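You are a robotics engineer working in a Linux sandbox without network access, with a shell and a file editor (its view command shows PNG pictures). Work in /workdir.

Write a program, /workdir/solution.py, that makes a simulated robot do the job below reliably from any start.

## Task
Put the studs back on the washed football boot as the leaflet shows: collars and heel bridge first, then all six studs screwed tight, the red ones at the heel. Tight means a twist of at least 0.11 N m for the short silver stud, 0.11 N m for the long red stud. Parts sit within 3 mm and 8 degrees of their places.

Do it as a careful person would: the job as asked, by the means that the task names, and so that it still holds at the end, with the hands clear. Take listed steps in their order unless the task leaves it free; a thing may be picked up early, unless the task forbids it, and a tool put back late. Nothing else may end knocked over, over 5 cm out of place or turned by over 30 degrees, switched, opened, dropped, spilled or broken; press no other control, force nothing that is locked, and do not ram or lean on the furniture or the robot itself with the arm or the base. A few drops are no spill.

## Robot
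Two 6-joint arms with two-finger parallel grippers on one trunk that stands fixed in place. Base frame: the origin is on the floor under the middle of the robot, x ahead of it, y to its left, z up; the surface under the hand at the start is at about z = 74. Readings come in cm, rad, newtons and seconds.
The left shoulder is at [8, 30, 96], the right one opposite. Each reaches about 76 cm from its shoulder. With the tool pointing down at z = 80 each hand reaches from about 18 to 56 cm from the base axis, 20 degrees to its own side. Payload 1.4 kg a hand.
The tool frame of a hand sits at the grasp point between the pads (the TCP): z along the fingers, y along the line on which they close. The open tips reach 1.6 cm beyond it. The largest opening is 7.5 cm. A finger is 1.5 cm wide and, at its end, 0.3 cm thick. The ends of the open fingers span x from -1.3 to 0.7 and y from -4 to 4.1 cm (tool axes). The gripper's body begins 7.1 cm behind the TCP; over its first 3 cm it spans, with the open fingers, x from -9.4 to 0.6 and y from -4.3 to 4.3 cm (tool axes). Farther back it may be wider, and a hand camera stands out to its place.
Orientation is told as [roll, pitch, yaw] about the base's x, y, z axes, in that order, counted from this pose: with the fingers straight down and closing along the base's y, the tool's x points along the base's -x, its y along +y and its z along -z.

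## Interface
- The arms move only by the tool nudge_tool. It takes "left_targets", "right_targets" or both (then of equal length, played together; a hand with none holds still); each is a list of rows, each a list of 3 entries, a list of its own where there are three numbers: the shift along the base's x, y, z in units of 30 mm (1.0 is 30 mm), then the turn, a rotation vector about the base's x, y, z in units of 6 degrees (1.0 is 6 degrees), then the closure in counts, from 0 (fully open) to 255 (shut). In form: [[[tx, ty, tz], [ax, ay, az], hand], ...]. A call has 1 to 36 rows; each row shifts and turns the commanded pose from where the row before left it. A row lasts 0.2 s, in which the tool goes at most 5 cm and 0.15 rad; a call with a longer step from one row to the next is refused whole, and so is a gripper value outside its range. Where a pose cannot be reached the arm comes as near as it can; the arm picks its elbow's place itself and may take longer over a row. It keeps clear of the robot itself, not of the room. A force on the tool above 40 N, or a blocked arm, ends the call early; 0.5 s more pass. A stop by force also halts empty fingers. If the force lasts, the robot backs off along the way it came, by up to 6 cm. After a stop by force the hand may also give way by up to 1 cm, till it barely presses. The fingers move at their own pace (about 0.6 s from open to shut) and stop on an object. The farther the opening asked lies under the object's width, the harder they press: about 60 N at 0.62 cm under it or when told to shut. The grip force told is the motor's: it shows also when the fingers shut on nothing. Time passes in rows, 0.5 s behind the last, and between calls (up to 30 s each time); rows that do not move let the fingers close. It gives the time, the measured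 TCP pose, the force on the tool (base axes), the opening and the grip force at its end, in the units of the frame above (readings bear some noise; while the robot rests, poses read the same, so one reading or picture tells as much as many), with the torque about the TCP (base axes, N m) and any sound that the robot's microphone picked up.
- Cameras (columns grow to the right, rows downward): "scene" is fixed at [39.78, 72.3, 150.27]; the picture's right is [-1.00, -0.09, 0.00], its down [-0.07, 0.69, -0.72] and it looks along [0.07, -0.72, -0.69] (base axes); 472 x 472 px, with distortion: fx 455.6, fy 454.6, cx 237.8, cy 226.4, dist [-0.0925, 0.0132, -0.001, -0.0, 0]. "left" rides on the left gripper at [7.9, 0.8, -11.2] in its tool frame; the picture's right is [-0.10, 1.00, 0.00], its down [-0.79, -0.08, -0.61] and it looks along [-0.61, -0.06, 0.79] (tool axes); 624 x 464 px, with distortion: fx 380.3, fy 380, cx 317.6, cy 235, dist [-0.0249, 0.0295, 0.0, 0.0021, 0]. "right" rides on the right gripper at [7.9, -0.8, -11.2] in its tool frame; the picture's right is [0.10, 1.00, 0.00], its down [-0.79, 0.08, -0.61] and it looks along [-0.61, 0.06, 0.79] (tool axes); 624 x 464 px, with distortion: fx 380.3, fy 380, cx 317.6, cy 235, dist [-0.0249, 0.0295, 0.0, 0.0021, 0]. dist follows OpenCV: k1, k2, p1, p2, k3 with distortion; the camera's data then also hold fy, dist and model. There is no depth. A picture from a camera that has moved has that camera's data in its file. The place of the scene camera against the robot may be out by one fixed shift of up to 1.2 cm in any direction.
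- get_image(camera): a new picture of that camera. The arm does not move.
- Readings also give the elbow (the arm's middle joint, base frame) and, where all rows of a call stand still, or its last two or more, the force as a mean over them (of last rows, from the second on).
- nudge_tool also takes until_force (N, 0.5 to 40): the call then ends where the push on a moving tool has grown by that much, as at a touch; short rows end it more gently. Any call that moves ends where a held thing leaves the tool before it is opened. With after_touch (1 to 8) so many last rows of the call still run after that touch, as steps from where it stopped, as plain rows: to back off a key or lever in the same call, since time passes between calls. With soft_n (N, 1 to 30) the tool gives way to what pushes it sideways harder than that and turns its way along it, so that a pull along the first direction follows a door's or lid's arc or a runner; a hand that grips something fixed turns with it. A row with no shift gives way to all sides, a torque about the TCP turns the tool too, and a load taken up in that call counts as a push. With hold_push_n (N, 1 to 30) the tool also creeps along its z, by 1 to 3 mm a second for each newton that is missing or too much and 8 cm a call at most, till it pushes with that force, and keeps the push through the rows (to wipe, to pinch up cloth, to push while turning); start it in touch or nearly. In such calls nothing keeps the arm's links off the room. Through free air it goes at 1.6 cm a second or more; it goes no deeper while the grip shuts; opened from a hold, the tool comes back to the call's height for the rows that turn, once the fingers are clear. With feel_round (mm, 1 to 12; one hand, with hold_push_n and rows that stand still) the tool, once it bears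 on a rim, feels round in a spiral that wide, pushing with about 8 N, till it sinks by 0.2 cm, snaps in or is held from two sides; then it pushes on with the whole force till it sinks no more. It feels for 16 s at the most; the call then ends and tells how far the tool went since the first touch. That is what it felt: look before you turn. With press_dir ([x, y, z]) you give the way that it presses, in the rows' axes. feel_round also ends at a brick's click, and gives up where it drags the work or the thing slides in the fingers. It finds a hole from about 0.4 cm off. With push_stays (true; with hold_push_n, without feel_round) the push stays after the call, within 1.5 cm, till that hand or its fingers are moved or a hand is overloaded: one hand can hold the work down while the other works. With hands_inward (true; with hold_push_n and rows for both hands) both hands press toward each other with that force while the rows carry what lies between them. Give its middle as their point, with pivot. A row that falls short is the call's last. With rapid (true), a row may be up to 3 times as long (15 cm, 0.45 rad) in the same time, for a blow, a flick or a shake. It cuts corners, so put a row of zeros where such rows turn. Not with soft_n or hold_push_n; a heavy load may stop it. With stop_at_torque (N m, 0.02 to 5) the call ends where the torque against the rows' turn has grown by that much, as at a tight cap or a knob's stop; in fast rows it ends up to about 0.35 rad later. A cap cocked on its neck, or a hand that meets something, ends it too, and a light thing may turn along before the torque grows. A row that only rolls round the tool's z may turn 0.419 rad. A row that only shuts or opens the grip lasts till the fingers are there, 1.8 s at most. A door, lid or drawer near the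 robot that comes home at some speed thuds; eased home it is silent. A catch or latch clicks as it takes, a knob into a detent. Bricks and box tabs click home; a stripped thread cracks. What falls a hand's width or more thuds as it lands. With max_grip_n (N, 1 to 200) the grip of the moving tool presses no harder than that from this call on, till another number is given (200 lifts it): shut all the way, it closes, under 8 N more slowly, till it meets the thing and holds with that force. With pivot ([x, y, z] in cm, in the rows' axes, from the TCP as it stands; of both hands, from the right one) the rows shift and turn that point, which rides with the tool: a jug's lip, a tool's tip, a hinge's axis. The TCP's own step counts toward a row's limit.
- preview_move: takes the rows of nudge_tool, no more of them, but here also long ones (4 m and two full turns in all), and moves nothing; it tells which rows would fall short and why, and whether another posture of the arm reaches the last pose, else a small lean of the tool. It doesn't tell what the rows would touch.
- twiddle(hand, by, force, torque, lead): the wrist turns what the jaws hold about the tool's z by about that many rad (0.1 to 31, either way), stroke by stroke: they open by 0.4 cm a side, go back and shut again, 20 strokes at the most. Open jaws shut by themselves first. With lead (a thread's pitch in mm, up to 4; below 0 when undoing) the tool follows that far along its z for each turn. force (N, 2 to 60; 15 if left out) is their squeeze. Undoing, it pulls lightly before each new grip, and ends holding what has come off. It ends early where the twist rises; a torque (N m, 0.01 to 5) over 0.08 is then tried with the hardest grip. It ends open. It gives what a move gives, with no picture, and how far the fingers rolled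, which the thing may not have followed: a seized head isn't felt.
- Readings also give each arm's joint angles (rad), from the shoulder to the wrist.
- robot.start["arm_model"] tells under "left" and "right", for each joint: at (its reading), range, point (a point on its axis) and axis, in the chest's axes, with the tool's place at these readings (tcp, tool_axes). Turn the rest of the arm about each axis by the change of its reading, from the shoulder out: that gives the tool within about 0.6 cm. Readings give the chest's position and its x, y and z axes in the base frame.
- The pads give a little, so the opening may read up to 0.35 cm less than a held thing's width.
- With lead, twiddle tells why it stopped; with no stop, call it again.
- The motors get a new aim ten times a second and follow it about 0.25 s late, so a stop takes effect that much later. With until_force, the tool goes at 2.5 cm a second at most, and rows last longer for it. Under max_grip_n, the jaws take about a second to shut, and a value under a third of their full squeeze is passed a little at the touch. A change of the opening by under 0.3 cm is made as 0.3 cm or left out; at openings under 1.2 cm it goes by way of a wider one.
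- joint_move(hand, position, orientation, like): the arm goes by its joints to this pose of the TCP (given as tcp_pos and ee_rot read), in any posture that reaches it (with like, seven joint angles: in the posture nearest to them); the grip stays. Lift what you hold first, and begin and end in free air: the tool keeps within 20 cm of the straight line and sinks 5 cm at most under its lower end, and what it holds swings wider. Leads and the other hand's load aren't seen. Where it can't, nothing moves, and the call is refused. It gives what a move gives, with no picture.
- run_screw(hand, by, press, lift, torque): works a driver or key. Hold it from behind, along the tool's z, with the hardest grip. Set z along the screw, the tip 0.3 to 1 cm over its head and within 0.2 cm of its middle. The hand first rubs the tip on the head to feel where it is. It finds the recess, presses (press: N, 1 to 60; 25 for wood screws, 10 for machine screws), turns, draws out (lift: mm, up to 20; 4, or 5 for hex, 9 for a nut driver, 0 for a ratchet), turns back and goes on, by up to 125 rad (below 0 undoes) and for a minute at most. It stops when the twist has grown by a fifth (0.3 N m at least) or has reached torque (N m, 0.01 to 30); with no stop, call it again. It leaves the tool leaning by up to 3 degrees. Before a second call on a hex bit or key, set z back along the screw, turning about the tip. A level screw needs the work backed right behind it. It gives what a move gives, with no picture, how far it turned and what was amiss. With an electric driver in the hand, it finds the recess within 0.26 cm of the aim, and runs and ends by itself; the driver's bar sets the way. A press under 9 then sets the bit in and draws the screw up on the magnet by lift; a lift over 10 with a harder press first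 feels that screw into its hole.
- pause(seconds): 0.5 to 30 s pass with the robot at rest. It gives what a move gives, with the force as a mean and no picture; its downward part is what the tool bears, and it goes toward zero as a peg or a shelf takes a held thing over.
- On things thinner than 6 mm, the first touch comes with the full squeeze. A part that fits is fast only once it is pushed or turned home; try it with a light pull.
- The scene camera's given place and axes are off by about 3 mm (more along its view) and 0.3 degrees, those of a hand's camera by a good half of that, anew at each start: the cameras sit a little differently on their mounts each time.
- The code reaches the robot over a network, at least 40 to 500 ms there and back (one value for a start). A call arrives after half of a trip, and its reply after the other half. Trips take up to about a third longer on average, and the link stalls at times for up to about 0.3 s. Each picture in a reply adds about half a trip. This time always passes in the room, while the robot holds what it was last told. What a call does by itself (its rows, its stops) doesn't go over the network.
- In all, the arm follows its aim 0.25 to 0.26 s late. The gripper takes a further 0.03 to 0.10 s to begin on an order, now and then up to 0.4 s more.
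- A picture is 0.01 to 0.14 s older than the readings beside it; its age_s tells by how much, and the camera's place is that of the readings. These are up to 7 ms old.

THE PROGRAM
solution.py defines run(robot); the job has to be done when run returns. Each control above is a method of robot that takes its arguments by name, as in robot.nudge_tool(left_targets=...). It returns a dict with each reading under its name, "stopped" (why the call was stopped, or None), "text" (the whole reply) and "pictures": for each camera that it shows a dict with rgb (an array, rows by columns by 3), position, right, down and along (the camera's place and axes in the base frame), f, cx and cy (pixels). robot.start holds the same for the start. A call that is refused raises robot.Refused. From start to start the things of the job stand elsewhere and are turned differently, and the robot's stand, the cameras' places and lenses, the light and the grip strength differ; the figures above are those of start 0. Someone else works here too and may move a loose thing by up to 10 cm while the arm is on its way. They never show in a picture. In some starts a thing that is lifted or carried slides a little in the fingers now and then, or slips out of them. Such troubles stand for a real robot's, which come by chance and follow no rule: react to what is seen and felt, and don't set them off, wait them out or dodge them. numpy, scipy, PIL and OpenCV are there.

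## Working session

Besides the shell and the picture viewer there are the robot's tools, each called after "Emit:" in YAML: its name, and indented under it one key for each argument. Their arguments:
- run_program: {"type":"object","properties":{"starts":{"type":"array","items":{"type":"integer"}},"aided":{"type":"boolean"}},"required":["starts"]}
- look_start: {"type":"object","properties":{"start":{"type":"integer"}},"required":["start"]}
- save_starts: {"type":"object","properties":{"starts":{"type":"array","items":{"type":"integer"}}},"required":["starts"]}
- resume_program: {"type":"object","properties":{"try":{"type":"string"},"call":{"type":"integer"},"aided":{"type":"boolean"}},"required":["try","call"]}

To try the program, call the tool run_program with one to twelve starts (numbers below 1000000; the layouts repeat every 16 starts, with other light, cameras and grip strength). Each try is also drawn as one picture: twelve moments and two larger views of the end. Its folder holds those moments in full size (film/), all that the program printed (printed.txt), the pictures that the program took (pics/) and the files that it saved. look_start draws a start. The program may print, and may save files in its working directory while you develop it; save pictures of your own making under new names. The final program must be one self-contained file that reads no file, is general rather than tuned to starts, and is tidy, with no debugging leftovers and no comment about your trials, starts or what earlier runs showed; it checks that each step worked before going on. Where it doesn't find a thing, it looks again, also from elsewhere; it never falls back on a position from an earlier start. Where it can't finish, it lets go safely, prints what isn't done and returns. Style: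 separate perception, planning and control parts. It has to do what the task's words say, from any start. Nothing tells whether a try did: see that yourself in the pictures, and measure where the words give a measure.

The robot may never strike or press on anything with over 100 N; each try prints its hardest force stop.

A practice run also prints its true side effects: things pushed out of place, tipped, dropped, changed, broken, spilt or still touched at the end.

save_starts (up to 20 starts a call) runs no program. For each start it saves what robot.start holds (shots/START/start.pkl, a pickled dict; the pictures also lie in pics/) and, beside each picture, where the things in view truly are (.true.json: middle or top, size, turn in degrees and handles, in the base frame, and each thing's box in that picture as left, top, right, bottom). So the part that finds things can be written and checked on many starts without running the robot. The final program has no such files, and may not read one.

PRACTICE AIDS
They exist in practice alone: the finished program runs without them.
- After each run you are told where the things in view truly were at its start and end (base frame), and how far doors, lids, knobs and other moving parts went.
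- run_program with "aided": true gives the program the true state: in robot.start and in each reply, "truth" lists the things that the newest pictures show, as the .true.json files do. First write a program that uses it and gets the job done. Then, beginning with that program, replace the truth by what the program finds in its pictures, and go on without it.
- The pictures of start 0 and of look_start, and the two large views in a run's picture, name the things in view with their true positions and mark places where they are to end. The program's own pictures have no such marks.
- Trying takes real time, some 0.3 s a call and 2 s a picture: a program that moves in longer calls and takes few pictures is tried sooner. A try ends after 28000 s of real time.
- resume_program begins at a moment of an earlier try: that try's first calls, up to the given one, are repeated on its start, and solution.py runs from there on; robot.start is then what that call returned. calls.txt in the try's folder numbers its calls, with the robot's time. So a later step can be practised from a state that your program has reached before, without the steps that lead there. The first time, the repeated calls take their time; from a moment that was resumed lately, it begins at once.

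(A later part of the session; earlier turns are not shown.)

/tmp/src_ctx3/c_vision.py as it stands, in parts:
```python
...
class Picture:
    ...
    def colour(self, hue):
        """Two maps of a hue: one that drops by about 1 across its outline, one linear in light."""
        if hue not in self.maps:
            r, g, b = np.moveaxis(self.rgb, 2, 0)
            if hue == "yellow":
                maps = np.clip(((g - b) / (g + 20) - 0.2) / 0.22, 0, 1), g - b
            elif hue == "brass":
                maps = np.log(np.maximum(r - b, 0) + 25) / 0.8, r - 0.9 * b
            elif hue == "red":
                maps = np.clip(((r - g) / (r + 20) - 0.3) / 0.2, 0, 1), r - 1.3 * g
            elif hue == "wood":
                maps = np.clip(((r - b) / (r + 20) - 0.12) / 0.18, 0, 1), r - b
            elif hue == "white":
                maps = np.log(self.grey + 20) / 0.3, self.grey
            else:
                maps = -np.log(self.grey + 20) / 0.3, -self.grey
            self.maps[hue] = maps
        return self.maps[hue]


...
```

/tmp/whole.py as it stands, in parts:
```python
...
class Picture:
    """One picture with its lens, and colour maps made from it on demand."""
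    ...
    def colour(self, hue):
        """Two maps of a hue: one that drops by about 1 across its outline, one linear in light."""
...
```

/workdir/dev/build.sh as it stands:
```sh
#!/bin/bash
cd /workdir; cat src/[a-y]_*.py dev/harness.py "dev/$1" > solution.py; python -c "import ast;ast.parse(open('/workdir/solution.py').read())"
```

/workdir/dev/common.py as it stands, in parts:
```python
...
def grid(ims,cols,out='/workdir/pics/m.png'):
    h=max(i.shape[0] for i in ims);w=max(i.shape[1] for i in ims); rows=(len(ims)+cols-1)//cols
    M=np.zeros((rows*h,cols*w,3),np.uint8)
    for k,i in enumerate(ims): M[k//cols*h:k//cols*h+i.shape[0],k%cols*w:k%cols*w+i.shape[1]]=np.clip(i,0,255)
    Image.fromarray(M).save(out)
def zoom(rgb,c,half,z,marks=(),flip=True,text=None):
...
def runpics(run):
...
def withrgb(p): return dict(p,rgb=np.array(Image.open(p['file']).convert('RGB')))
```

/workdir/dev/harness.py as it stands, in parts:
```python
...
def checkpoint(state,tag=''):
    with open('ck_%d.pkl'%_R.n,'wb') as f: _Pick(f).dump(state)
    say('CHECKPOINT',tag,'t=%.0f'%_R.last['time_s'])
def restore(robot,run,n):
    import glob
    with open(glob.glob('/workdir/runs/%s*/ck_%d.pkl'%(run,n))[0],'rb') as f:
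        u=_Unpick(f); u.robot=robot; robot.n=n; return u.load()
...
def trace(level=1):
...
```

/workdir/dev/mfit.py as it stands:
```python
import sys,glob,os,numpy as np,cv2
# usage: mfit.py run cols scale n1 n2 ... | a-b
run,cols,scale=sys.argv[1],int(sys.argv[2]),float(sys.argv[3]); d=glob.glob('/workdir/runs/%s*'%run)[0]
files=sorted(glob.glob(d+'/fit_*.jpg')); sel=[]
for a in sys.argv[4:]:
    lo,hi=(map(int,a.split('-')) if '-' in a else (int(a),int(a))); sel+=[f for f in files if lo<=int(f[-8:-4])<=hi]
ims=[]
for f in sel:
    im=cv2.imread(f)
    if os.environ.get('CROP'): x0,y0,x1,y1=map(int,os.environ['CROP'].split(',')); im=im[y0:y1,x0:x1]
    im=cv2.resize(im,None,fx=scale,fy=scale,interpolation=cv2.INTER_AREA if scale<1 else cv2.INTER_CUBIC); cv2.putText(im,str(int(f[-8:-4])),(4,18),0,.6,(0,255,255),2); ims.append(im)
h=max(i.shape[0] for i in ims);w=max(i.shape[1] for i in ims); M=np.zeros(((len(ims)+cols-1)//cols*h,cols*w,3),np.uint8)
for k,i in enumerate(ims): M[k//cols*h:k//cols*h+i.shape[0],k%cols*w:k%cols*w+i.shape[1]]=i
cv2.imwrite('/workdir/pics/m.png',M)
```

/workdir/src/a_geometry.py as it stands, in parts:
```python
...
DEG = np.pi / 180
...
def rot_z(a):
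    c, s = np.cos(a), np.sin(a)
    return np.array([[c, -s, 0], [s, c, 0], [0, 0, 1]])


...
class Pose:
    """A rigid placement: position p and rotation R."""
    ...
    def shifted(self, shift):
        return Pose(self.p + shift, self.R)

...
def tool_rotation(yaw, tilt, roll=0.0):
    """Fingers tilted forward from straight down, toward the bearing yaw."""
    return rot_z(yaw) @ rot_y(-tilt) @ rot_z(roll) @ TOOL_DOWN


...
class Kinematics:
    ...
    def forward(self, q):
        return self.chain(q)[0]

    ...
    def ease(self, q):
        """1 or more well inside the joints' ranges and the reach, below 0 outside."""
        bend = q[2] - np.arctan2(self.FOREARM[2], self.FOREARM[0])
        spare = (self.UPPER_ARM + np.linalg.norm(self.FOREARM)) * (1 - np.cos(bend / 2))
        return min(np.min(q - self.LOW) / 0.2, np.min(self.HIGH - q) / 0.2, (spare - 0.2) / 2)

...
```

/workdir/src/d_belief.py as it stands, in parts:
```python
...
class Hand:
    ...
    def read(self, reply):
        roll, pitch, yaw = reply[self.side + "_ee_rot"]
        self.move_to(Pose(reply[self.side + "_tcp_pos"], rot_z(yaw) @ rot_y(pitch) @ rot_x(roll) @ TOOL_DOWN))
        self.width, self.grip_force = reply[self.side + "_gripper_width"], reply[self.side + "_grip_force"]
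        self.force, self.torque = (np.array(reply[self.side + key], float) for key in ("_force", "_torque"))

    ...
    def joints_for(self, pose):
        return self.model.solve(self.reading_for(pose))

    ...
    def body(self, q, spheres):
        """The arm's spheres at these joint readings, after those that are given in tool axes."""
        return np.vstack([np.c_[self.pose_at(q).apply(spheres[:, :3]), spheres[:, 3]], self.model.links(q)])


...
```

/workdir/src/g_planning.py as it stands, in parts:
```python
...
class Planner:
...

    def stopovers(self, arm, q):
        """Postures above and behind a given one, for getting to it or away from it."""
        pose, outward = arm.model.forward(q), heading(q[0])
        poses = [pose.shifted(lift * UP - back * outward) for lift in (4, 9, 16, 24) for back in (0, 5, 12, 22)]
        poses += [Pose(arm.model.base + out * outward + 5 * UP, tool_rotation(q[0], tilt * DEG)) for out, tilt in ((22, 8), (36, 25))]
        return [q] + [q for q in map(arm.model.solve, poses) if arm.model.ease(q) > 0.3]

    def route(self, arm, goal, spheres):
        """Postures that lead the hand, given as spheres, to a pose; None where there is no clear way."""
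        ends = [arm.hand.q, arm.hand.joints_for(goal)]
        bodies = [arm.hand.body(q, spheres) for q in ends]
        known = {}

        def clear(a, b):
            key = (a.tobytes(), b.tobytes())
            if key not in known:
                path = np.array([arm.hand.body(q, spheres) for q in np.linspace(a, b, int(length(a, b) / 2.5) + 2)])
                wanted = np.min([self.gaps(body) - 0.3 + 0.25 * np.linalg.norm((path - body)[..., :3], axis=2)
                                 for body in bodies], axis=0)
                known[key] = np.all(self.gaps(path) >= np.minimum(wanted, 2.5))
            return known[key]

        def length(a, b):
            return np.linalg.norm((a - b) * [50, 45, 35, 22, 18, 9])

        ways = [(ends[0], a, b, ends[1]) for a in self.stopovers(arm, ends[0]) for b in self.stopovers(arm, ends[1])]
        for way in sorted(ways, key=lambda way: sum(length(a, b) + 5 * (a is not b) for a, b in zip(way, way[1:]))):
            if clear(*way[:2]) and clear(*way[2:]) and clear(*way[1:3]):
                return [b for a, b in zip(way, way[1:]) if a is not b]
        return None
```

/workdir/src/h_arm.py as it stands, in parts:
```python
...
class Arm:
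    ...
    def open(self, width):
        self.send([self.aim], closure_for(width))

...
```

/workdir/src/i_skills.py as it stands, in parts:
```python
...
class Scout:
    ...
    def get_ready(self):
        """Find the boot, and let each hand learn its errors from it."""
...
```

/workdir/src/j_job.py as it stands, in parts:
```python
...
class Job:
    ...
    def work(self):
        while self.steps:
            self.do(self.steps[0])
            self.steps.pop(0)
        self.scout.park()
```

Emit:
run_program:
  starts: [4]
  aided: true

```text
start 4: the program ran to its end; ended at 198 s after 133 calls; force stops 0; side effects: none; picture: runs/015_start4/film.png
truly, at the start (base frame, cm): yellow stud collar middle [47.4, 27.5, 74.5], turned -7.0 degrees; yellow stud collar middle [47.4, 41.1, 74.5], turned 165.0 degrees; yellow stud collar middle [51.7, 31.7, 74.5], turned -17.0 degrees; white heel bridge middle [65.3, 30.9, 74.5], turned 5.0 degrees; short silver stud middle [35.9, -18.5, 76.0], turned -71.0 degrees; short silver stud middle [37.4, -22.9, 76.0], turned -54.0 degrees; short silver stud middle [40.2, -17.1, 76.0], turned -37.0 degrees; short silver stud middle [41.7, -21.4, 76.0], turned -20.0 degrees; long red stud middle [44.4, -15.6, 76.3], turned -3.0 degrees; long red stud middle [45.9, -19.9, 76.3], turned 14.0 degrees; stud block middle [40.9, -19.2, 75.0], turned -71.0 degrees; leaflet middle [77.8, -7.2, 87.3], turned -86.0 degrees
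truly, at the end (base frame, cm): yellow stud collar middle [52.8, -0.9, 89.8], turned -35.0 degrees; yellow stud collar middle [52.5, -7.0, 89.8], turned 109.0 degrees; yellow stud collar middle [58.6, 17.7, 74.5], turned 42.0 degrees; yellow stud collar middle [48.0, -6.9, 89.8], turned -53.0 degrees; white heel bridge middle [65.3, 30.9, 74.5], turned 5.0 degrees; short silver stud middle [35.9, -18.5, 76.0], turned -71.0 degrees; short silver stud middle [37.4, -22.9, 76.0], turned -54.0 degrees; short silver stud middle [40.2, -17.1, 76.0], turned -37.0 degrees; short silver stud middle [41.7, -21.4, 76.0], turned -20.0 degrees; long red stud middle [44.4, -15.6, 76.3], turned -3.0 degrees; long red stud middle [45.9, -19.9, 76.3], turned 14.0 degrees; stud block middle [40.9, -19.2, 75.0], turned -71.0 degrees; leaflet middle [77.8, -7.2, 87.3], turned -86.0 degrees
] F [ 1.2 -0.1  2.6] w 2.04
89  fit b1.00 y0.97 y1.00 b0.96
89 seated [52.6  -1.11 89.56] ([52.8, -0.9, 89.8], -35.0, 0)
89 CHECKPOINT Step(kind='collar', socket=5) t=138
89 choose 0.99 left collar [51.05 30.72 74.  ] grip [-0.45  0.    1.89] y0 t33 to [47.81 -7.11 89.56]
89  route l 3 [45.85 29.87 87.32] y1 t10
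93  fit y0.97
93 choose 0.99 left collar [51.   31.43 74.  ] grip [-0.45  0.    1.89] y0 t33 to [47.8  -7.1  89.57]
93  route l 1 [50.56 31.45 79.39] y-3 t33
95  fit y1.00
101  fit y1.00
104  shut l p [50.49 31.58 75.8 ] lag [0.18 0.06 0.22] F [-2.  -0.8  0.4] w 2.0
105 took 2.0 [-0.03  0.   -0.08]
105  route l 2 [47.48 -6.82 94.93] y-40 t33
108  agree 0.59
108  fit y0.69
108  fit y1.00 b1.00 y0.97
113  agree 0.69
113  fit b0.94 y1.00 y0.94 b0.86
116  agree 0.54
116  fit y0.65
116  fit b0.94 y1.00 y0.86
126 lowered 0.22 l p [47.24 -6.55 91.84] lag [0.09 0.08 0.64] F [ 6.3 -5.   3.7] w 2.0
130  fit b1.00 y1.00 y1.00 y0.89
130 seated [47.8  -7.12 89.61] ([48.0, -6.9, 89.8], -53.0, 0)
130 CHECKPOINT Step(kind='collar', socket=3) t=192
130 choose 0.88 left collar [57.28 18.07 74.  ] grip [-0.64  0.    1.83] y0 t40 to [46.39 -1.12 89.61]
130  route l 2 [47.58 23.48 90.14] y-33 t20
133  fit y0.97
133 choose 0.94 left collar [57.9  17.47 74.  ] grip [-0.45  0.    1.89] y0 t33 to [46.38 -1.11 89.61]
133  route l None [57.61 17.81 79.39] y-50 t33
133 MISHAP no clear way for the left arm
Traceback (most recent call last):
  File "solution.py", line 1646, in run
    try: main(robot)
         ~~~~^^^^^^^
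  File "solution.py", line 1706, in main
    trace(2); job=Job(robot); job.scout.get_ready(); job.work()
                                                     ~~~~~~~~^^
  File "solution.py", line 1616, in work
    self.do(self.steps[0])
    ~~~~~~~^^^^^^^^^^^^^^^
  File "solution.py", line 1674, in g
    r=f(*a,**k)
  File "solution.py", line 1611, in do
    arm, part = self.fetch(step.kind, Pose(socket))
                ~~~~~~~~~~^^^^^^^^^^^^^^^^^^^^^^^^^
  File "solution.py", line 1598, in fetch
    self.fitter.take(arm, part, grip)
    ~~~~~~~~~~~~~~~~^^^^^^^^^^^^^^^^^
  File "solution.py", line 1674, in g
    r=f(*a,**k)
  File "solution.py", line 1407, in take
    self.scout.travel(arm, over(3.5), grip.width + OPEN_BY)
    ~~~~~~~~~~~~~~~~~^^^^^^^^^^^^^^^^^^^^^^^^^^^^^^^^^^^^^^
  File "solution.py", line 1301, in travel
    raise Mishap(f"no clear way for the {arm.side} arm")
<run_path>.Mishap: no clear way for the left arm
END calls 133 time 197.3 cpu 9
```

```bash
cd /workdir; head -120 runs/015_start4/printed.txt
```

```text
0  fit d1.00 d1.00
0  fit d1.00 d1.00
0  fit b1.00 b1.00 b1.00 b1.00 b1.00 b1.00
0  fit w0.97
0 study [49.47 11.06 89.25] leaf 0.98 [ 40.65 -20.18  74.  ] [('sil', 36, -19), ('sil', 37, -24), ('sil', 40, -18), ('sil', 41, -22), ('red', 44, -17), ('red', 46, -21), ('bri', 65, 30)]
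5  fit b1.00 b1.00 b1.00 b1.00 b1.00 b1.00
5  fit w0.97
5 study [49.49 11.03 89.23] leaf 0.99 [ 40.65 -20.22  74.  ] [('sil', 36, -20), ('sil', 37, -24), ('sil', 40, -18), ('sil', 41, -22), ('red', 44, -17), ('red', 46, -21), ('bri', 65, 30), ('col', 47, 27), ('col', 51, 31), ('col', 47, 40)]
5  route r 1 [ 41.36  -3.37 103.08] y36 t20
7  fit d1.00
7  fit b1.00 b1.00 b1.00 b1.00 b1.00 b0.92
7  route r 1 [41.38  3.15 96.34] y-4 t40
9  fit d1.00 d0.94
9  fit b1.00 b1.00 b0.94 b1.00 b1.00 b1.00
9  route r 1 [46.67 -6.02 96.32] y76 t40
11  fit d1.00 d0.61
11  fit b1.00 b1.00 b1.00 b1.00 b1.00 b1.00
11  route r 1 [ 17.47 -46.38 100.  ] y-55 t4
12  route l 1 [ 41.34   6.44 103.11] y-33 t20
14  fit d0.83 d0.59
14  fit b1.00 b1.00 b1.00 b1.00 b1.00 b1.00
14  route l 1 [46.54  9.68 96.37] y-73 t40
16  fit d1.00 d0.88
16  fit b1.00 b1.00 b1.00 b1.00 b1.00 b1.00
16  route l 1 [41.69  0.17 96.37] y7 t40
18  fit d1.00 d1.00
18  fit b1.00 b1.00 b1.00 b1.00 b1.00 b1.00
18 CHECKPOINT Step(kind='collar', socket=4) t=44
18 choose 0.97 left collar [46.7  40.14 74.  ] grip [-0.64  0.    1.83] y0 t40 to [52.35 -7.22 89.19]
18  route l 2 [41.83 38.13 87.32] y14 t10
21  fit y0.92
21 choose 0.97 left collar [46.74 40.93 74.  ] grip [-0.64  0.    1.83] y0 t40 to [52.31 -7.19 89.25]
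21  route l 1 [46.13 40.74 79.33] y17 t40
23  fit y1.00
27  fit y0.78
30  shut l p [46.23 40.74 75.83] lag [-0.08 -0.09 -0.06] F [-0.7 -1.4  0.4] w 2.04
31 took 2.04 [ 0.07  0.   -0.06]
31  route l 2 [51.78 -6.88 94.81] y-40 t40
34  agree 0.34
34  fit y0.70
34  fit b1.00 b0.94 b1.00
37  agree 0.70
37  fit b0.97 b0.93 b1.00
41  agree 0.63
41  fit b0.90 b0.82 b1.00 b0.77
49 lowered 0.20 l p [51.58 -6.78 91.51] lag [-0.01 -0.17  0.55] F [ 0.4 -1.3  2.1] w 2.04
53  fit b1.00 b0.97 y1.00
53 seated [52.2  -7.15 89.48] ([52.5, -7.0, 89.8], 109.0, 0)
53 CHECKPOINT Step(kind='collar', socket=2) t=91
53 choose 0.99 left collar [46.58 27.56 74.  ] grip [-0.45  0.    1.89] y0 t33 to [52.6  -1.15 89.48]
53  route l 2 [41.34 27.11 87.32] y-3 t10
56  fit y0.94
56 choose 0.99 left collar [46.8  27.23 74.  ] grip [-0.45  0.    1.89] y0 t33 to [52.58 -1.14 89.49]
56  route l 1 [46.36 27.25 79.39] y-3 t33
58  fit y1.00
61  fit y1.00
64  shut l p [46.26 27.2  75.84] lag [0.14 0.2  0.26] F [-0.9  0.6  1.1] w 2.05
65 took 2.05 [-0.03  0.   -0.03]
65  route l 2 [52.17 -0.87 94.9 ] y-30 t33
68  agree 0.44
68  fit y0.74
68  fit y1.00 b1.00 b1.00 b0.86
72  agree 0.78
72  fit b1.00 y0.97 b0.96 b1.00
74  agree 0.59
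74  fit y0.59
74  fit b0.89 y0.97 b0.96 b0.67
85 lowered -0.16 l p [52.12 -0.79 91.21] lag [ 0.07 -0.12  0.67] F [ 1.2 -0.1  2.6] w 2.04
89  fit b1.00 y0.97 y1.00 b0.96
89 seated [52.6  -1.11 89.56] ([52.8, -0.9, 89.8], -35.0, 0)
89 CHECKPOINT Step(kind='collar', socket=5) t=138
89 choose 0.99 left collar [51.05 30.72 74.  ] grip [-0.45  0.    1.89] y0 t33 to [47.81 -7.11 89.56]
89  route l 3 [45.85 29.87 87.32] y1 t10
93  fit y0.97
93 choose 0.99 left collar [51.   31.43 74.  ] grip [-0.45  0.    1.89] y0 t33 to [47.8  -7.1  89.57]
93  route l 1 [50.56 31.45 79.39] y-3 t33
95  fit y1.00
101  fit y1.00
104  shut l p [50.49 31.58 75.8 ] lag [0.18 0.06 0.22] F [-2.  -0.8  0.4] w 2.0
105 took 2.0 [-0.03  0.   -0.08]
105  route l 2 [47.48 -6.82 94.93] y-40 t33
108  agree 0.59
108  fit y0.69
108  fit y1.00 b1.00 y0.97
113  agree 0.69
113  fit b0.94 y1.00 y0.94 b0.86
116  agree 0.54
116  fit y0.65
116  fit b0.94 y1.00 y0.86
126 lowered 0.22 l p [47.24 -6.55 91.84] lag [0.09 0.08 0.64] F [ 6.3 -5.   3.7] w 2.0
130  fit b1.00 y1.00 y1.00 y0.89
130 seated [47.8  -7.12 89.61] ([48.0, -6.9, 89.8], -53.0, 0)
130 CHECKPOINT Step(kind='collar', socket=3) t=192
130 choose 0.88 left collar [57.28 18.07 74.  ] grip [-0.64  0.    1.83] y0 t40 to [46.39 -1.12 89.61]
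130  route l 2 [47.58 23.48 90.14] y-33 t20
133  fit y0.97
133 choose 0.94 left collar [57.9  17.47 74.  ] grip [-0.45  0.    1.89] y0 t33 to [46.38 -1.11 89.61]
133  route l None [57.61 17.81 79.39] y-50 t33
133 MISHAP no clear way for the left arm
Traceback (most recent call last):
  File "solution.py", line 1646, in run
    try: main(robot)
         ~~~~^^^^^^^
  File "solution.py", line 1706, in main
    trace(2); job=Job(robot); job.scout.get_ready(); job.work()
                                                     ~~~~~~~~^^
  File "solution.py", line 1616, in work
    self.do(self.steps[0])
    ~~~~~~~^^^^^^^^^^^^^^^
  File "solution.py", line 1674, in g
    r=f(*a,**k)
  File "solution.py", line 1611, in do
    arm, part = self.fetch(step.kind, Pose(socket))
                ~~~~~~~~~~^^^^^^^^^^^^^^^^^^^^^^^^^
  File "solution.py", line 1598, in fetch
    self.fitter.take(arm, part, grip)
    ~~~~~~~~~~~~~~~~^^^^^^^^^^^^^^^^^
  File "solution.py", line 1674, in g
    r=f(*a,**k)
  File "solution.py", line 1407, in take
```

```bash
cd /workdir; python dev/mfit.py 015 4 0.62 89-133
```

```text
(no output)
```

View /workdir/pics/m.png

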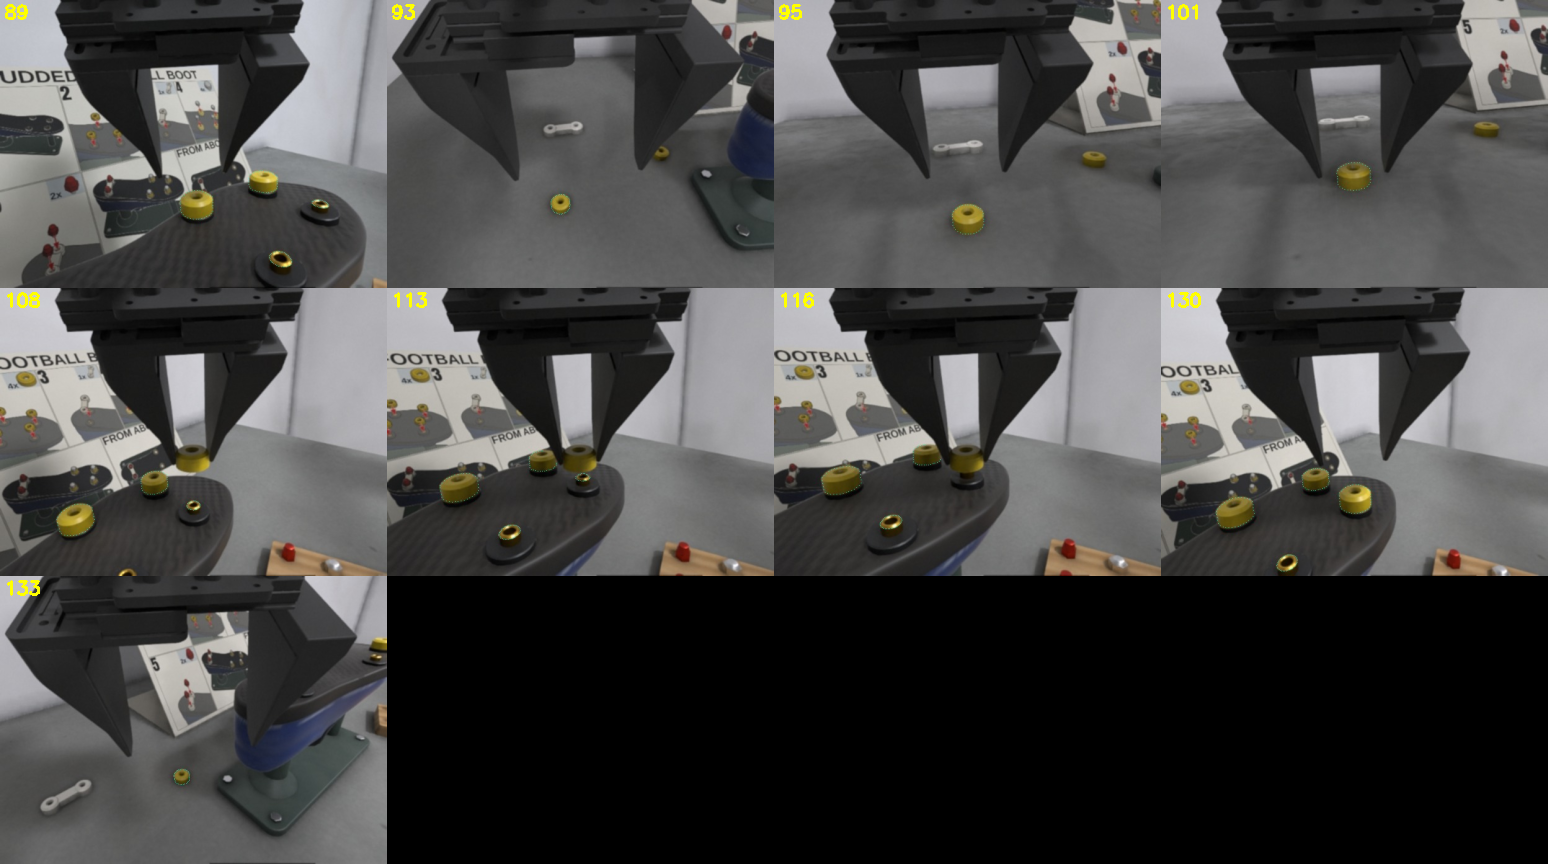

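```bash
cd /workdir; cat > dev/ck.py <<'E'
from common import *
exec(open('/workdir/dev/harness.py').read())
class Dummy: n=0
def load(run,n): return restore(Dummy(),run,n)
def picat(run,n):
    for c,p,l,k in runpics(run):
        if k==n: return c,withrgb(p)
E
cat > /tmp/m.py <<'E'
import sys; sys.path.insert(0,'/workdir/dev')
from ck import *
ims=[]
for n in (34,41,68,74,108,116):
    c,p=picat('015',n); P=Picture(p); ims.append(zoom(np.clip(P.rgb,0,255).astype(np.uint8),np.array([312,188]),48,4))
    m=P.colour('yellow')[0]; ims.append(zoom(np.uint8(np.dstack([m]*3)*255),np.array([312,188]),48,4))
grid(ims,4)
E
python /tmp/m.py
```

```text
(no output)
```

View /workdir/pics/m.png

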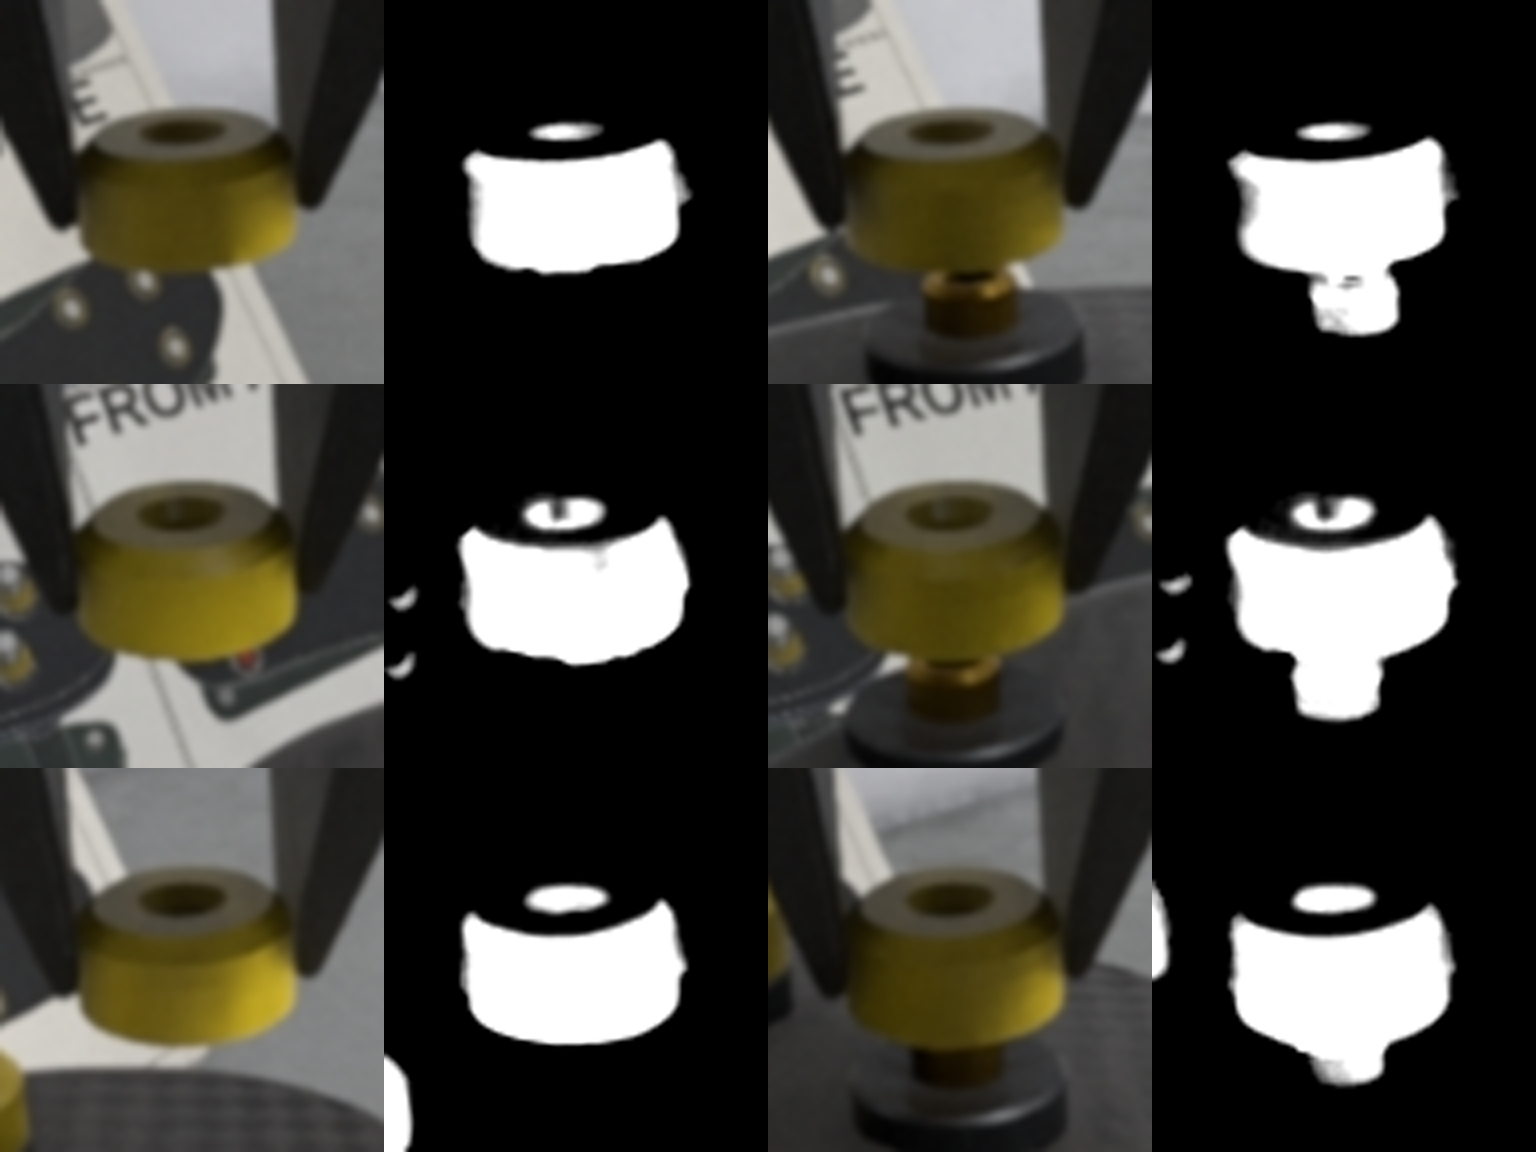

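```bash
cd /workdir; python - <<'E'
p='src/c_vision.py'; s=open(p).read()
s=s.replace("np.clip(((g - b) / (g + 20) - 0.2) / 0.22, 0, 1), g - b","np.clip(((g - b) / (g + 20) - 0.06) / 0.14, 0, 1), g - b")
open(p,'w').write(s)
p='src/g_planning.py'; s=open(p).read()
i=s.index("    def stopovers(")
s=s[:i]+'''    def stopovers(self, arm, q):
        """Postures above, behind and beside a given one, for getting to it or away from it."""
        pose, swing = arm.model.forward(q), rot_z(q[0])
        shifts = [[-back, 0, lift] for lift in (4, 9, 16, 24) for back in (0, 5, 12, 22)]
        shifts += [[-back, aside, lift] for back, lift in ((0, 2), (6, 8)) for aside in (-5, 5)] + [[-6, 0, 1.5]]
        poses = [pose.shifted(swing @ shift) for shift in shifts]
        poses += [Pose(arm.model.base + swing @ [out, 0, 5], tool_rotation(q[0], tilt * DEG)) for out, tilt in ((22, 8), (36, 25))]
        return [q] + [q for q in map(arm.model.solve, poses) if arm.model.ease(q) > 0.3]

    def route(self, arm, goal, spheres):
        """Postures that lead the hand, given as spheres, to a pose; None where there is no clear way."""
        ends = [arm.hand.q, arm.hand.joints_for(goal)]
        bodies = [arm.hand.body(q, spheres) for q in ends]
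        end_gaps = [self.gaps(body) for body in bodies]
        known = {}

        def clear(a, b, margin):
            """Whether a leg keeps the margin, which sets in gradually from the route's ends."""
            key = (a.tobytes(), b.tobytes())
            if key not in known:
                path = np.array([arm.hand.body(q, spheres) for q in np.linspace(a, b, int(length(a, b) / 2.5) + 2)])
                known[key] = self.gaps(path), [np.linalg.norm((path - body)[..., :3], axis=2) for body in bodies]
            gaps, ways = known[key]
            wanted = np.minimum(*[gap - 0.3 + 0.1 * margin * way for gap, way in zip(end_gaps, ways)])
            return np.all(gaps >= np.minimum(wanted, margin))

        def length(a, b):
            return np.linalg.norm((a - b) * [50, 45, 35, 22, 18, 9])

        ways = [(ends[0], a, b, ends[1]) for a, b in itertools.product(*[self.stopovers(arm, q) for q in ends])]
        ways.sort(key=lambda way: sum(length(a, b) + 5 * (a is not b) for a, b in zip(way, way[1:])))
        for margin, way in itertools.product((2.5, 1.6, 0.9), ways):
            if clear(*way[:2], margin) and clear(*way[2:], margin) and clear(*way[1:3], margin):
                return [b for a, b in zip(way, way[1:]) if a is not b]
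        return None
'''
open(p,'w').write(s)
E
cat > dev/full.py <<'E'
def main(robot):
    trace(2); job=Job(robot)
    try: job.scout.get_ready(); job.work()
    finally: checkpoint(job,'end')
E
dev/build.sh full.py
```

```text
(no output)
```

Emit:
run_program:
  starts: [4]
  aided: true

```text
start 4: the program ran to its end; ended at 333 s after 246 calls; force stops 0; side effects: none; picture: runs/016_start4/film.png
truly, at the start (base frame, cm): yellow stud collar middle [47.4, 27.5, 74.5], turned -7.0 degrees; yellow stud collar middle [47.4, 41.1, 74.5], turned 165.0 degrees; yellow stud collar middle [51.7, 31.7, 74.5], turned -17.0 degrees; white heel bridge middle [65.3, 30.9, 74.5], turned 5.0 degrees; short silver stud middle [35.9, -18.5, 76.0], turned -71.0 degrees; short silver stud middle [37.4, -22.9, 76.0], turned -54.0 degrees; short silver stud middle [40.2, -17.1, 76.0], turned -37.0 degrees; short silver stud middle [41.7, -21.4, 76.0], turned -20.0 degrees; long red stud middle [44.4, -15.6, 76.3], turned -3.0 degrees; long red stud middle [45.9, -19.9, 76.3], turned 14.0 degrees; stud block middle [40.9, -19.2, 75.0], turned -71.0 degrees; leaflet middle [77.8, -7.2, 87.3], turned -86.0 degrees
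truly, at the end (base frame, cm): yellow stud collar middle [52.9, -1.1, 89.8], turned -32.0 degrees; yellow stud collar middle [52.4, -7.0, 89.8], turned 106.0 degrees; yellow stud collar middle [46.7, -1.0, 89.8], turned 45.0 degrees; yellow stud collar middle [48.0, -7.0, 89.8], turned -57.0 degrees; white heel bridge middle [65.3, 30.9, 74.5], turned 5.0 degrees; short silver stud middle [35.9, -18.5, 76.0], turned -71.0 degrees; short silver stud middle [37.4, -22.9, 76.0], turned -54.0 degrees; short silver stud middle [40.2, -17.1, 76.0], turned -37.0 degrees; short silver stud middle [41.7, -21.4, 76.0], turned -20.0 degrees; long red stud middle [44.4, -15.6, 76.3], turned -3.0 degrees; long red stud middle [45.9, -19.9, 76.3], turned 14.0 degrees; leaflet middle [77.8, -7.2, 87.3], turned -86.0 degrees; stud block middle [40.9, -19.2, 75.0], turned -71.0 degrees
POINT Step(kind='collar', socket=3) t=231
166 choose 0.88 left collar [57.31 18.07 74.  ] grip [-0.28  0.    1.92] y0 t25 to [46.42 -1.2  89.56]
166  route l 2 [47.61 23.47 90.14] y-33 t20
169  fit y1.00
169 choose 0.93 left collar [57.84 17.51 74.  ] grip [-0.45  0.    1.89] y0 t33 to [46.41 -1.19 89.56]
169  route l 3 [57.52 17.82 79.39] y-44 t33
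173  fit y0.97
176  fit y0.92
183  shut l p [57.45 17.77 75.77] lag [-0.02  0.14 -0.11] F [-0.5  0.1  0.5] w 2.04
184 took 2.04 [-0.08  0.   -0.09]
184  route l 3 [46.04 -0.89 94.89] y-40 t33
188  agree 0.73
188  fit b1.00 y1.00 y1.00
190  agree 0.65
190  fit b1.00 y1.00 y0.94 y0.76
193  agree 0.46
193  fit y0.81
193  fit y1.00 y0.90 y1.00
202 lowered 0.32 l p [46.15 -0.9  91.66] lag [-0.04  0.06  0.89] F [ 1.6 -1.8  4.2] w 2.04
217 lowered 0.51 l p [46.51 -1.23 91.85] lag [ 0.1  -0.18  0.85] F [ 6.1 -4.8  4. ] w 2.04
228 lowered 0.05 l p [46.07 -0.9  91.39] lag [ 0.2  -0.21  0.81] F [ 1.8 -2.4  3.4] w 2.04
232  fit y1.00 y1.00 y1.00 y1.00
232 seated [46.37 -1.18 89.61] ([46.7, -1.0, 89.8], 45.0, 0)
232 CHECKPOINT Step(kind='bridge', socket=None) t=313
232 choose 0.48 left bridge [64.76 30.61 74.  ] grip [-0.   -0.45  1.89] y90 t33 to [49.64 11.63 89.61]
232  route l 3 [57.42 29.77 86.22] y1 t20
236  fit w0.96
236 choose 0.52 left bridge [64.44 30.61 74.  ] grip [-2.66 -0.38  1.78] y30 t45 to [49.59 11.67 89.69]
236  route l 1 [63.84 33.23 79.28] y-55 t45
238  fit w0.79
246  fit 
246 MISHAP the bridge is not where it was
246 CHECKPOINT end t=333
Traceback (most recent call last):
  File "solution.py", line 1651, in run
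    try: main(robot)
         ~~~~^^^^^^^
  File "solution.py", line 1712, in main
    try: job.scout.get_ready(); job.work()
                                ~~~~~~~~^^
  File "solution.py", line 1621, in work
    self.do(self.steps[0])
    ~~~~~~~^^^^^^^^^^^^^^^
  File "solution.py", line 1679, in g
    r=f(*a,**k)
  File "solution.py", line 1616, in do
    arm, part = self.fetch(step.kind, Pose(socket))
                ~~~~~~~~~~^^^^^^^^^^^^^^^^^^^^^^^^^
  File "solution.py", line 1603, in fetch
    self.fitter.take(arm, part, grip)
    ~~~~~~~~~~~~~~~~^^^^^^^^^^^^^^^^^
  File "solution.py", line 1679, in g
    r=f(*a,**k)
  File "solution.py", line 1416, in take
    self.glance(arm, part)
    ~~~~~~~~~~~^^^^^^^^^^^
  File "solution.py", line 1401, in glance
    raise Mishap(f"the {part.kind} is not where it was")
<run_path>.Mishap: the bridge is not where it was
END calls 246 time 332.6 cpu 10
```

```bash
cd /workdir; tail -n +26 runs/016_start4/printed.txt | cut -c1-200
```

```text
18  fit d1.00 d1.00
18  fit b1.00 b1.00 b1.00 b0.92 b1.00 b1.00
18 CHECKPOINT Step(kind='collar', socket=4) t=43
18 choose 0.97 left collar [46.68 40.1  74.  ] grip [-0.64  0.    1.83] y0 t40 to [52.34 -7.35 89.18]
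18  route l 2 [41.81 38.1  87.32] y14 t10
21  fit y1.00
21 choose 0.96 left collar [46.76 40.88 74.  ] grip [-0.64  0.    1.83] y0 t40 to [52.31 -7.33 89.21]
21  route l 1 [46.16 40.67 79.33] y19 t40
23  fit y1.00
29  fit y0.97
36  shut l p [46.24 40.47 75.86] lag [-0.08  0.04 -0.05] F [-1.  -0.2 -0.4] w 2.03
37 took 2.03 [ 0.1   0.   -0.04]
37  route l 2 [51.81 -6.96 94.83] y-40 t40
40  agree 0.62
40  fit b1.00 b0.97 b1.00
43  agree 0.62
43  fit b0.97 b0.94 b1.00
47  agree 0.52
47  fit y0.61
47  fit b0.94 b0.93 b0.86
65 lowered -0.15 l p [51.69 -6.89 91.17] lag [-0.06 -0.14  1.16] F [-1.6  2.2  4.2] w 2.03
69  fit b0.97 b0.97 y0.97
69 seated [52.24 -7.21 89.46] ([52.4, -7.0, 89.8], 106.0, 0)
69 CHECKPOINT Step(kind='collar', socket=2) t=107
69 choose 0.99 left collar [46.62 27.52 74.  ] grip [-0.45  0.    1.89] y0 t33 to [52.64 -1.21 89.46]
69  route l 3 [41.38 27.07 87.32] y-3 t10
73  fit y1.00
73 choose 0.99 left collar [46.77 27.19 74.  ] grip [-0.45  0.    1.89] y0 t33 to [52.63 -1.2  89.46]
73  route l 1 [46.33 27.23 79.39] y-5 t33
75  fit y1.00
80  fit y1.00
87  shut l p [46.18 27.39 75.78] lag [0.04 0.06 0.07] F [-0.6 -0.2 -0.4] w 2.04
88 took 2.04 [-0.12  0.   -0.05]
88  route l 2 [52.16 -0.92 94.79] y-30 t33
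91  agree 0.92
91  fit b1.00 b1.00 y1.00 b1.00
94  agree 0.88
94  fit b0.97 b0.96 y1.00 b0.82
101  agree 0.81
101  fit b1.00 b0.96 y1.00 b1.00
111 lowered -0.07 l p [52.18 -0.91 91.22] lag [0.08 0.07 0.93] F [ 4.5 -1.6  4.9] w 2.04
115  fit b0.96 b1.00 y1.00 y1.00
115 seated [52.6  -1.14 89.51] ([52.9, -1.1, 89.8], -32.0, 0)
115 CHECKPOINT Step(kind='collar', socket=5) t=166
115 choose 0.99 left collar [51.01 30.69 74.  ] grip [-0.45  0.    1.89] y0 t33 to [47.8  -7.15 89.51]
115  route l 2 [45.82 29.84 87.32] y1 t10
118  fit y1.00
118 choose 1.00 left collar [50.89 31.46 74.  ] grip [-0.45  0.    1.89] y0 t33 to [47.8  -7.14 89.51]
118  route l 1 [50.45 31.44 79.39] y3 t33
120  fit y1.00
123  fit y1.00
125  shut l p [50.34 31.44 75.74] lag [0.12 0.18 0.16] F [-0.6  0.1  0. ] w 2.02
126 took 2.02 [-0.1   0.   -0.11]
126  route l 2 [47.45 -6.84 94.8 ] y-40 t33
129  agree 0.81
129  fit b1.00 y1.00 y1.00
131  agree 0.85
131  fit b1.00 y1.00 y0.97 b1.00
134  agree 0.77
134  fit b0.97 y1.00 y0.97 b1.00
141 lowered 0.32 l p [47.53 -6.85 91.61] lag [-0.02  0.12  0.36] F [ 2.6 -3.1  4.6] w 2.02
150 lowered 0.52 l p [47.86 -7.27 91.82] lag [ 0.3  -0.13  0.89] F [ 6.7 -7.   4.1] w 2.02
162 lowered 0.04 l p [47.34 -6.8  91.34] lag [ 0.36 -0.28  0.62] F [ 2.3 -3.2  1.6] w 2.02
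166  fit b1.00 y0.93 y0.94 y1.00
166 seated [47.83 -7.2  89.56] ([48.0, -7.0, 89.8], -57.0, 0)
166 CHECKPOINT Step(kind='collar', socket=3) t=231
166 choose 0.88 left collar [57.31 18.07 74.  ] grip [-0.28  0.    1.92] y0 t25 to [46.42 -1.2  89.56]
166  route l 2 [47.61 23.47 90.14] y-33 t20
169  fit y1.00
169 choose 0.93 left collar [57.84 17.51 74.  ] grip [-0.45  0.    1.89] y0 t33 to [46.41 -1.19 89.56]
169  route l 3 [57.52 17.82 79.39] y-44 t33
173  fit y0.97
176  fit y0.92
183  shut l p [57.45 17.77 75.77] lag [-0.02  0.14 -0.11] F [-0.5  0.1  0.5] w 2.04
184 took 2.04 [-0.08  0.   -0.09]
184  route l 3 [46.04 -0.89 94.89] y-40 t33
188  agree 0.73
188  fit b1.00 y1.00 y1.00
190  agree 0.65
190  fit b1.00 y1.00 y0.94 y0.76
193  agree 0.46
193  fit y0.81
193  fit y1.00 y0.90 y1.00
202 lowered 0.32 l p [46.15 -0.9  91.66] lag [-0.04  0.06  0.89] F [ 1.6 -1.8  4.2] w 2.04
217 lowered 0.51 l p [46.51 -1.23 91.85] lag [ 0.1  -0.18  0.85] F [ 6.1 -4.8  4. ] w 2.04
228 lowered 0.05 l p [46.07 -0.9  91.39] lag [ 0.2  -0.21  0.81] F [ 1.8 -2.4  3.4] w 2.04
232  fit y1.00 y1.00 y1.00 y1.00
232 seated [46.37 -1.18 89.61] ([46.7, -1.0, 89.8], 45.0, 0)
232 CHECKPOINT Step(kind='bridge', socket=None) t=313
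232 choose 0.48 left bridge [64.76 30.61 74.  ] grip [-0.   -0.45  1.89] y90 t33 to [49.64 11.63 89.61]
232  route l 3 [57.42 29.77 86.22] y1 t20
236  fit w0.96
236 choose 0.52 left bridge [64.44 30.61 74.  ] grip [-2.66 -0.38  1.78] y30 t45 to [49.59 11.67 89.69]
236  route l 1 [63.84 33.23 79.28] y-55 t45
238  fit w0.79
246  fit 
246 MISHAP the bridge is not where it was
246 CHECKPOINT end t=333
Traceback (most recent call last):
  File "solution.py", line 1651, in run
    try: main(robot)
         ~~~~^^^^^^^
  File "solution.py", line 1712, in main
    try: job.scout.get_ready(); job.work()
                                ~~~~~~~~^^
  File "solution.py", line 1621, in work
    self.do(self.steps[0])
    ~~~~~~~^^^^^^^^^^^^^^^
  File "solution.py", line 1679, in g
    r=f(*a,**k)
  File "solution.py", line 1616, in do
    arm, part = self.fetch(step.kind, Pose(socket))
                ~~~~~~~~~~^^^^^^^^^^^^^^^^^^^^^^^^^
  File "solution.py", line 1603, in fetch
    self.fitter.take(arm, part, grip)
    ~~~~~~~~~~~~~~~~^^^^^^^^^^^^^^^^^
  File "solution.py", line 1679, in g
    r=f(*a,**k)
  File "solution.py", line 1416, in take
    self.glance(arm, part)
    ~~~~~~~~~~~^^^^^^^^^^^
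  File "solution.py", line 1401, in glance
    raise Mishap(f"the {part.kind} is not where it was")
<run_path>.Mishap: the bridge is not where it was
END calls 246 time 332.6 cpu 10
```

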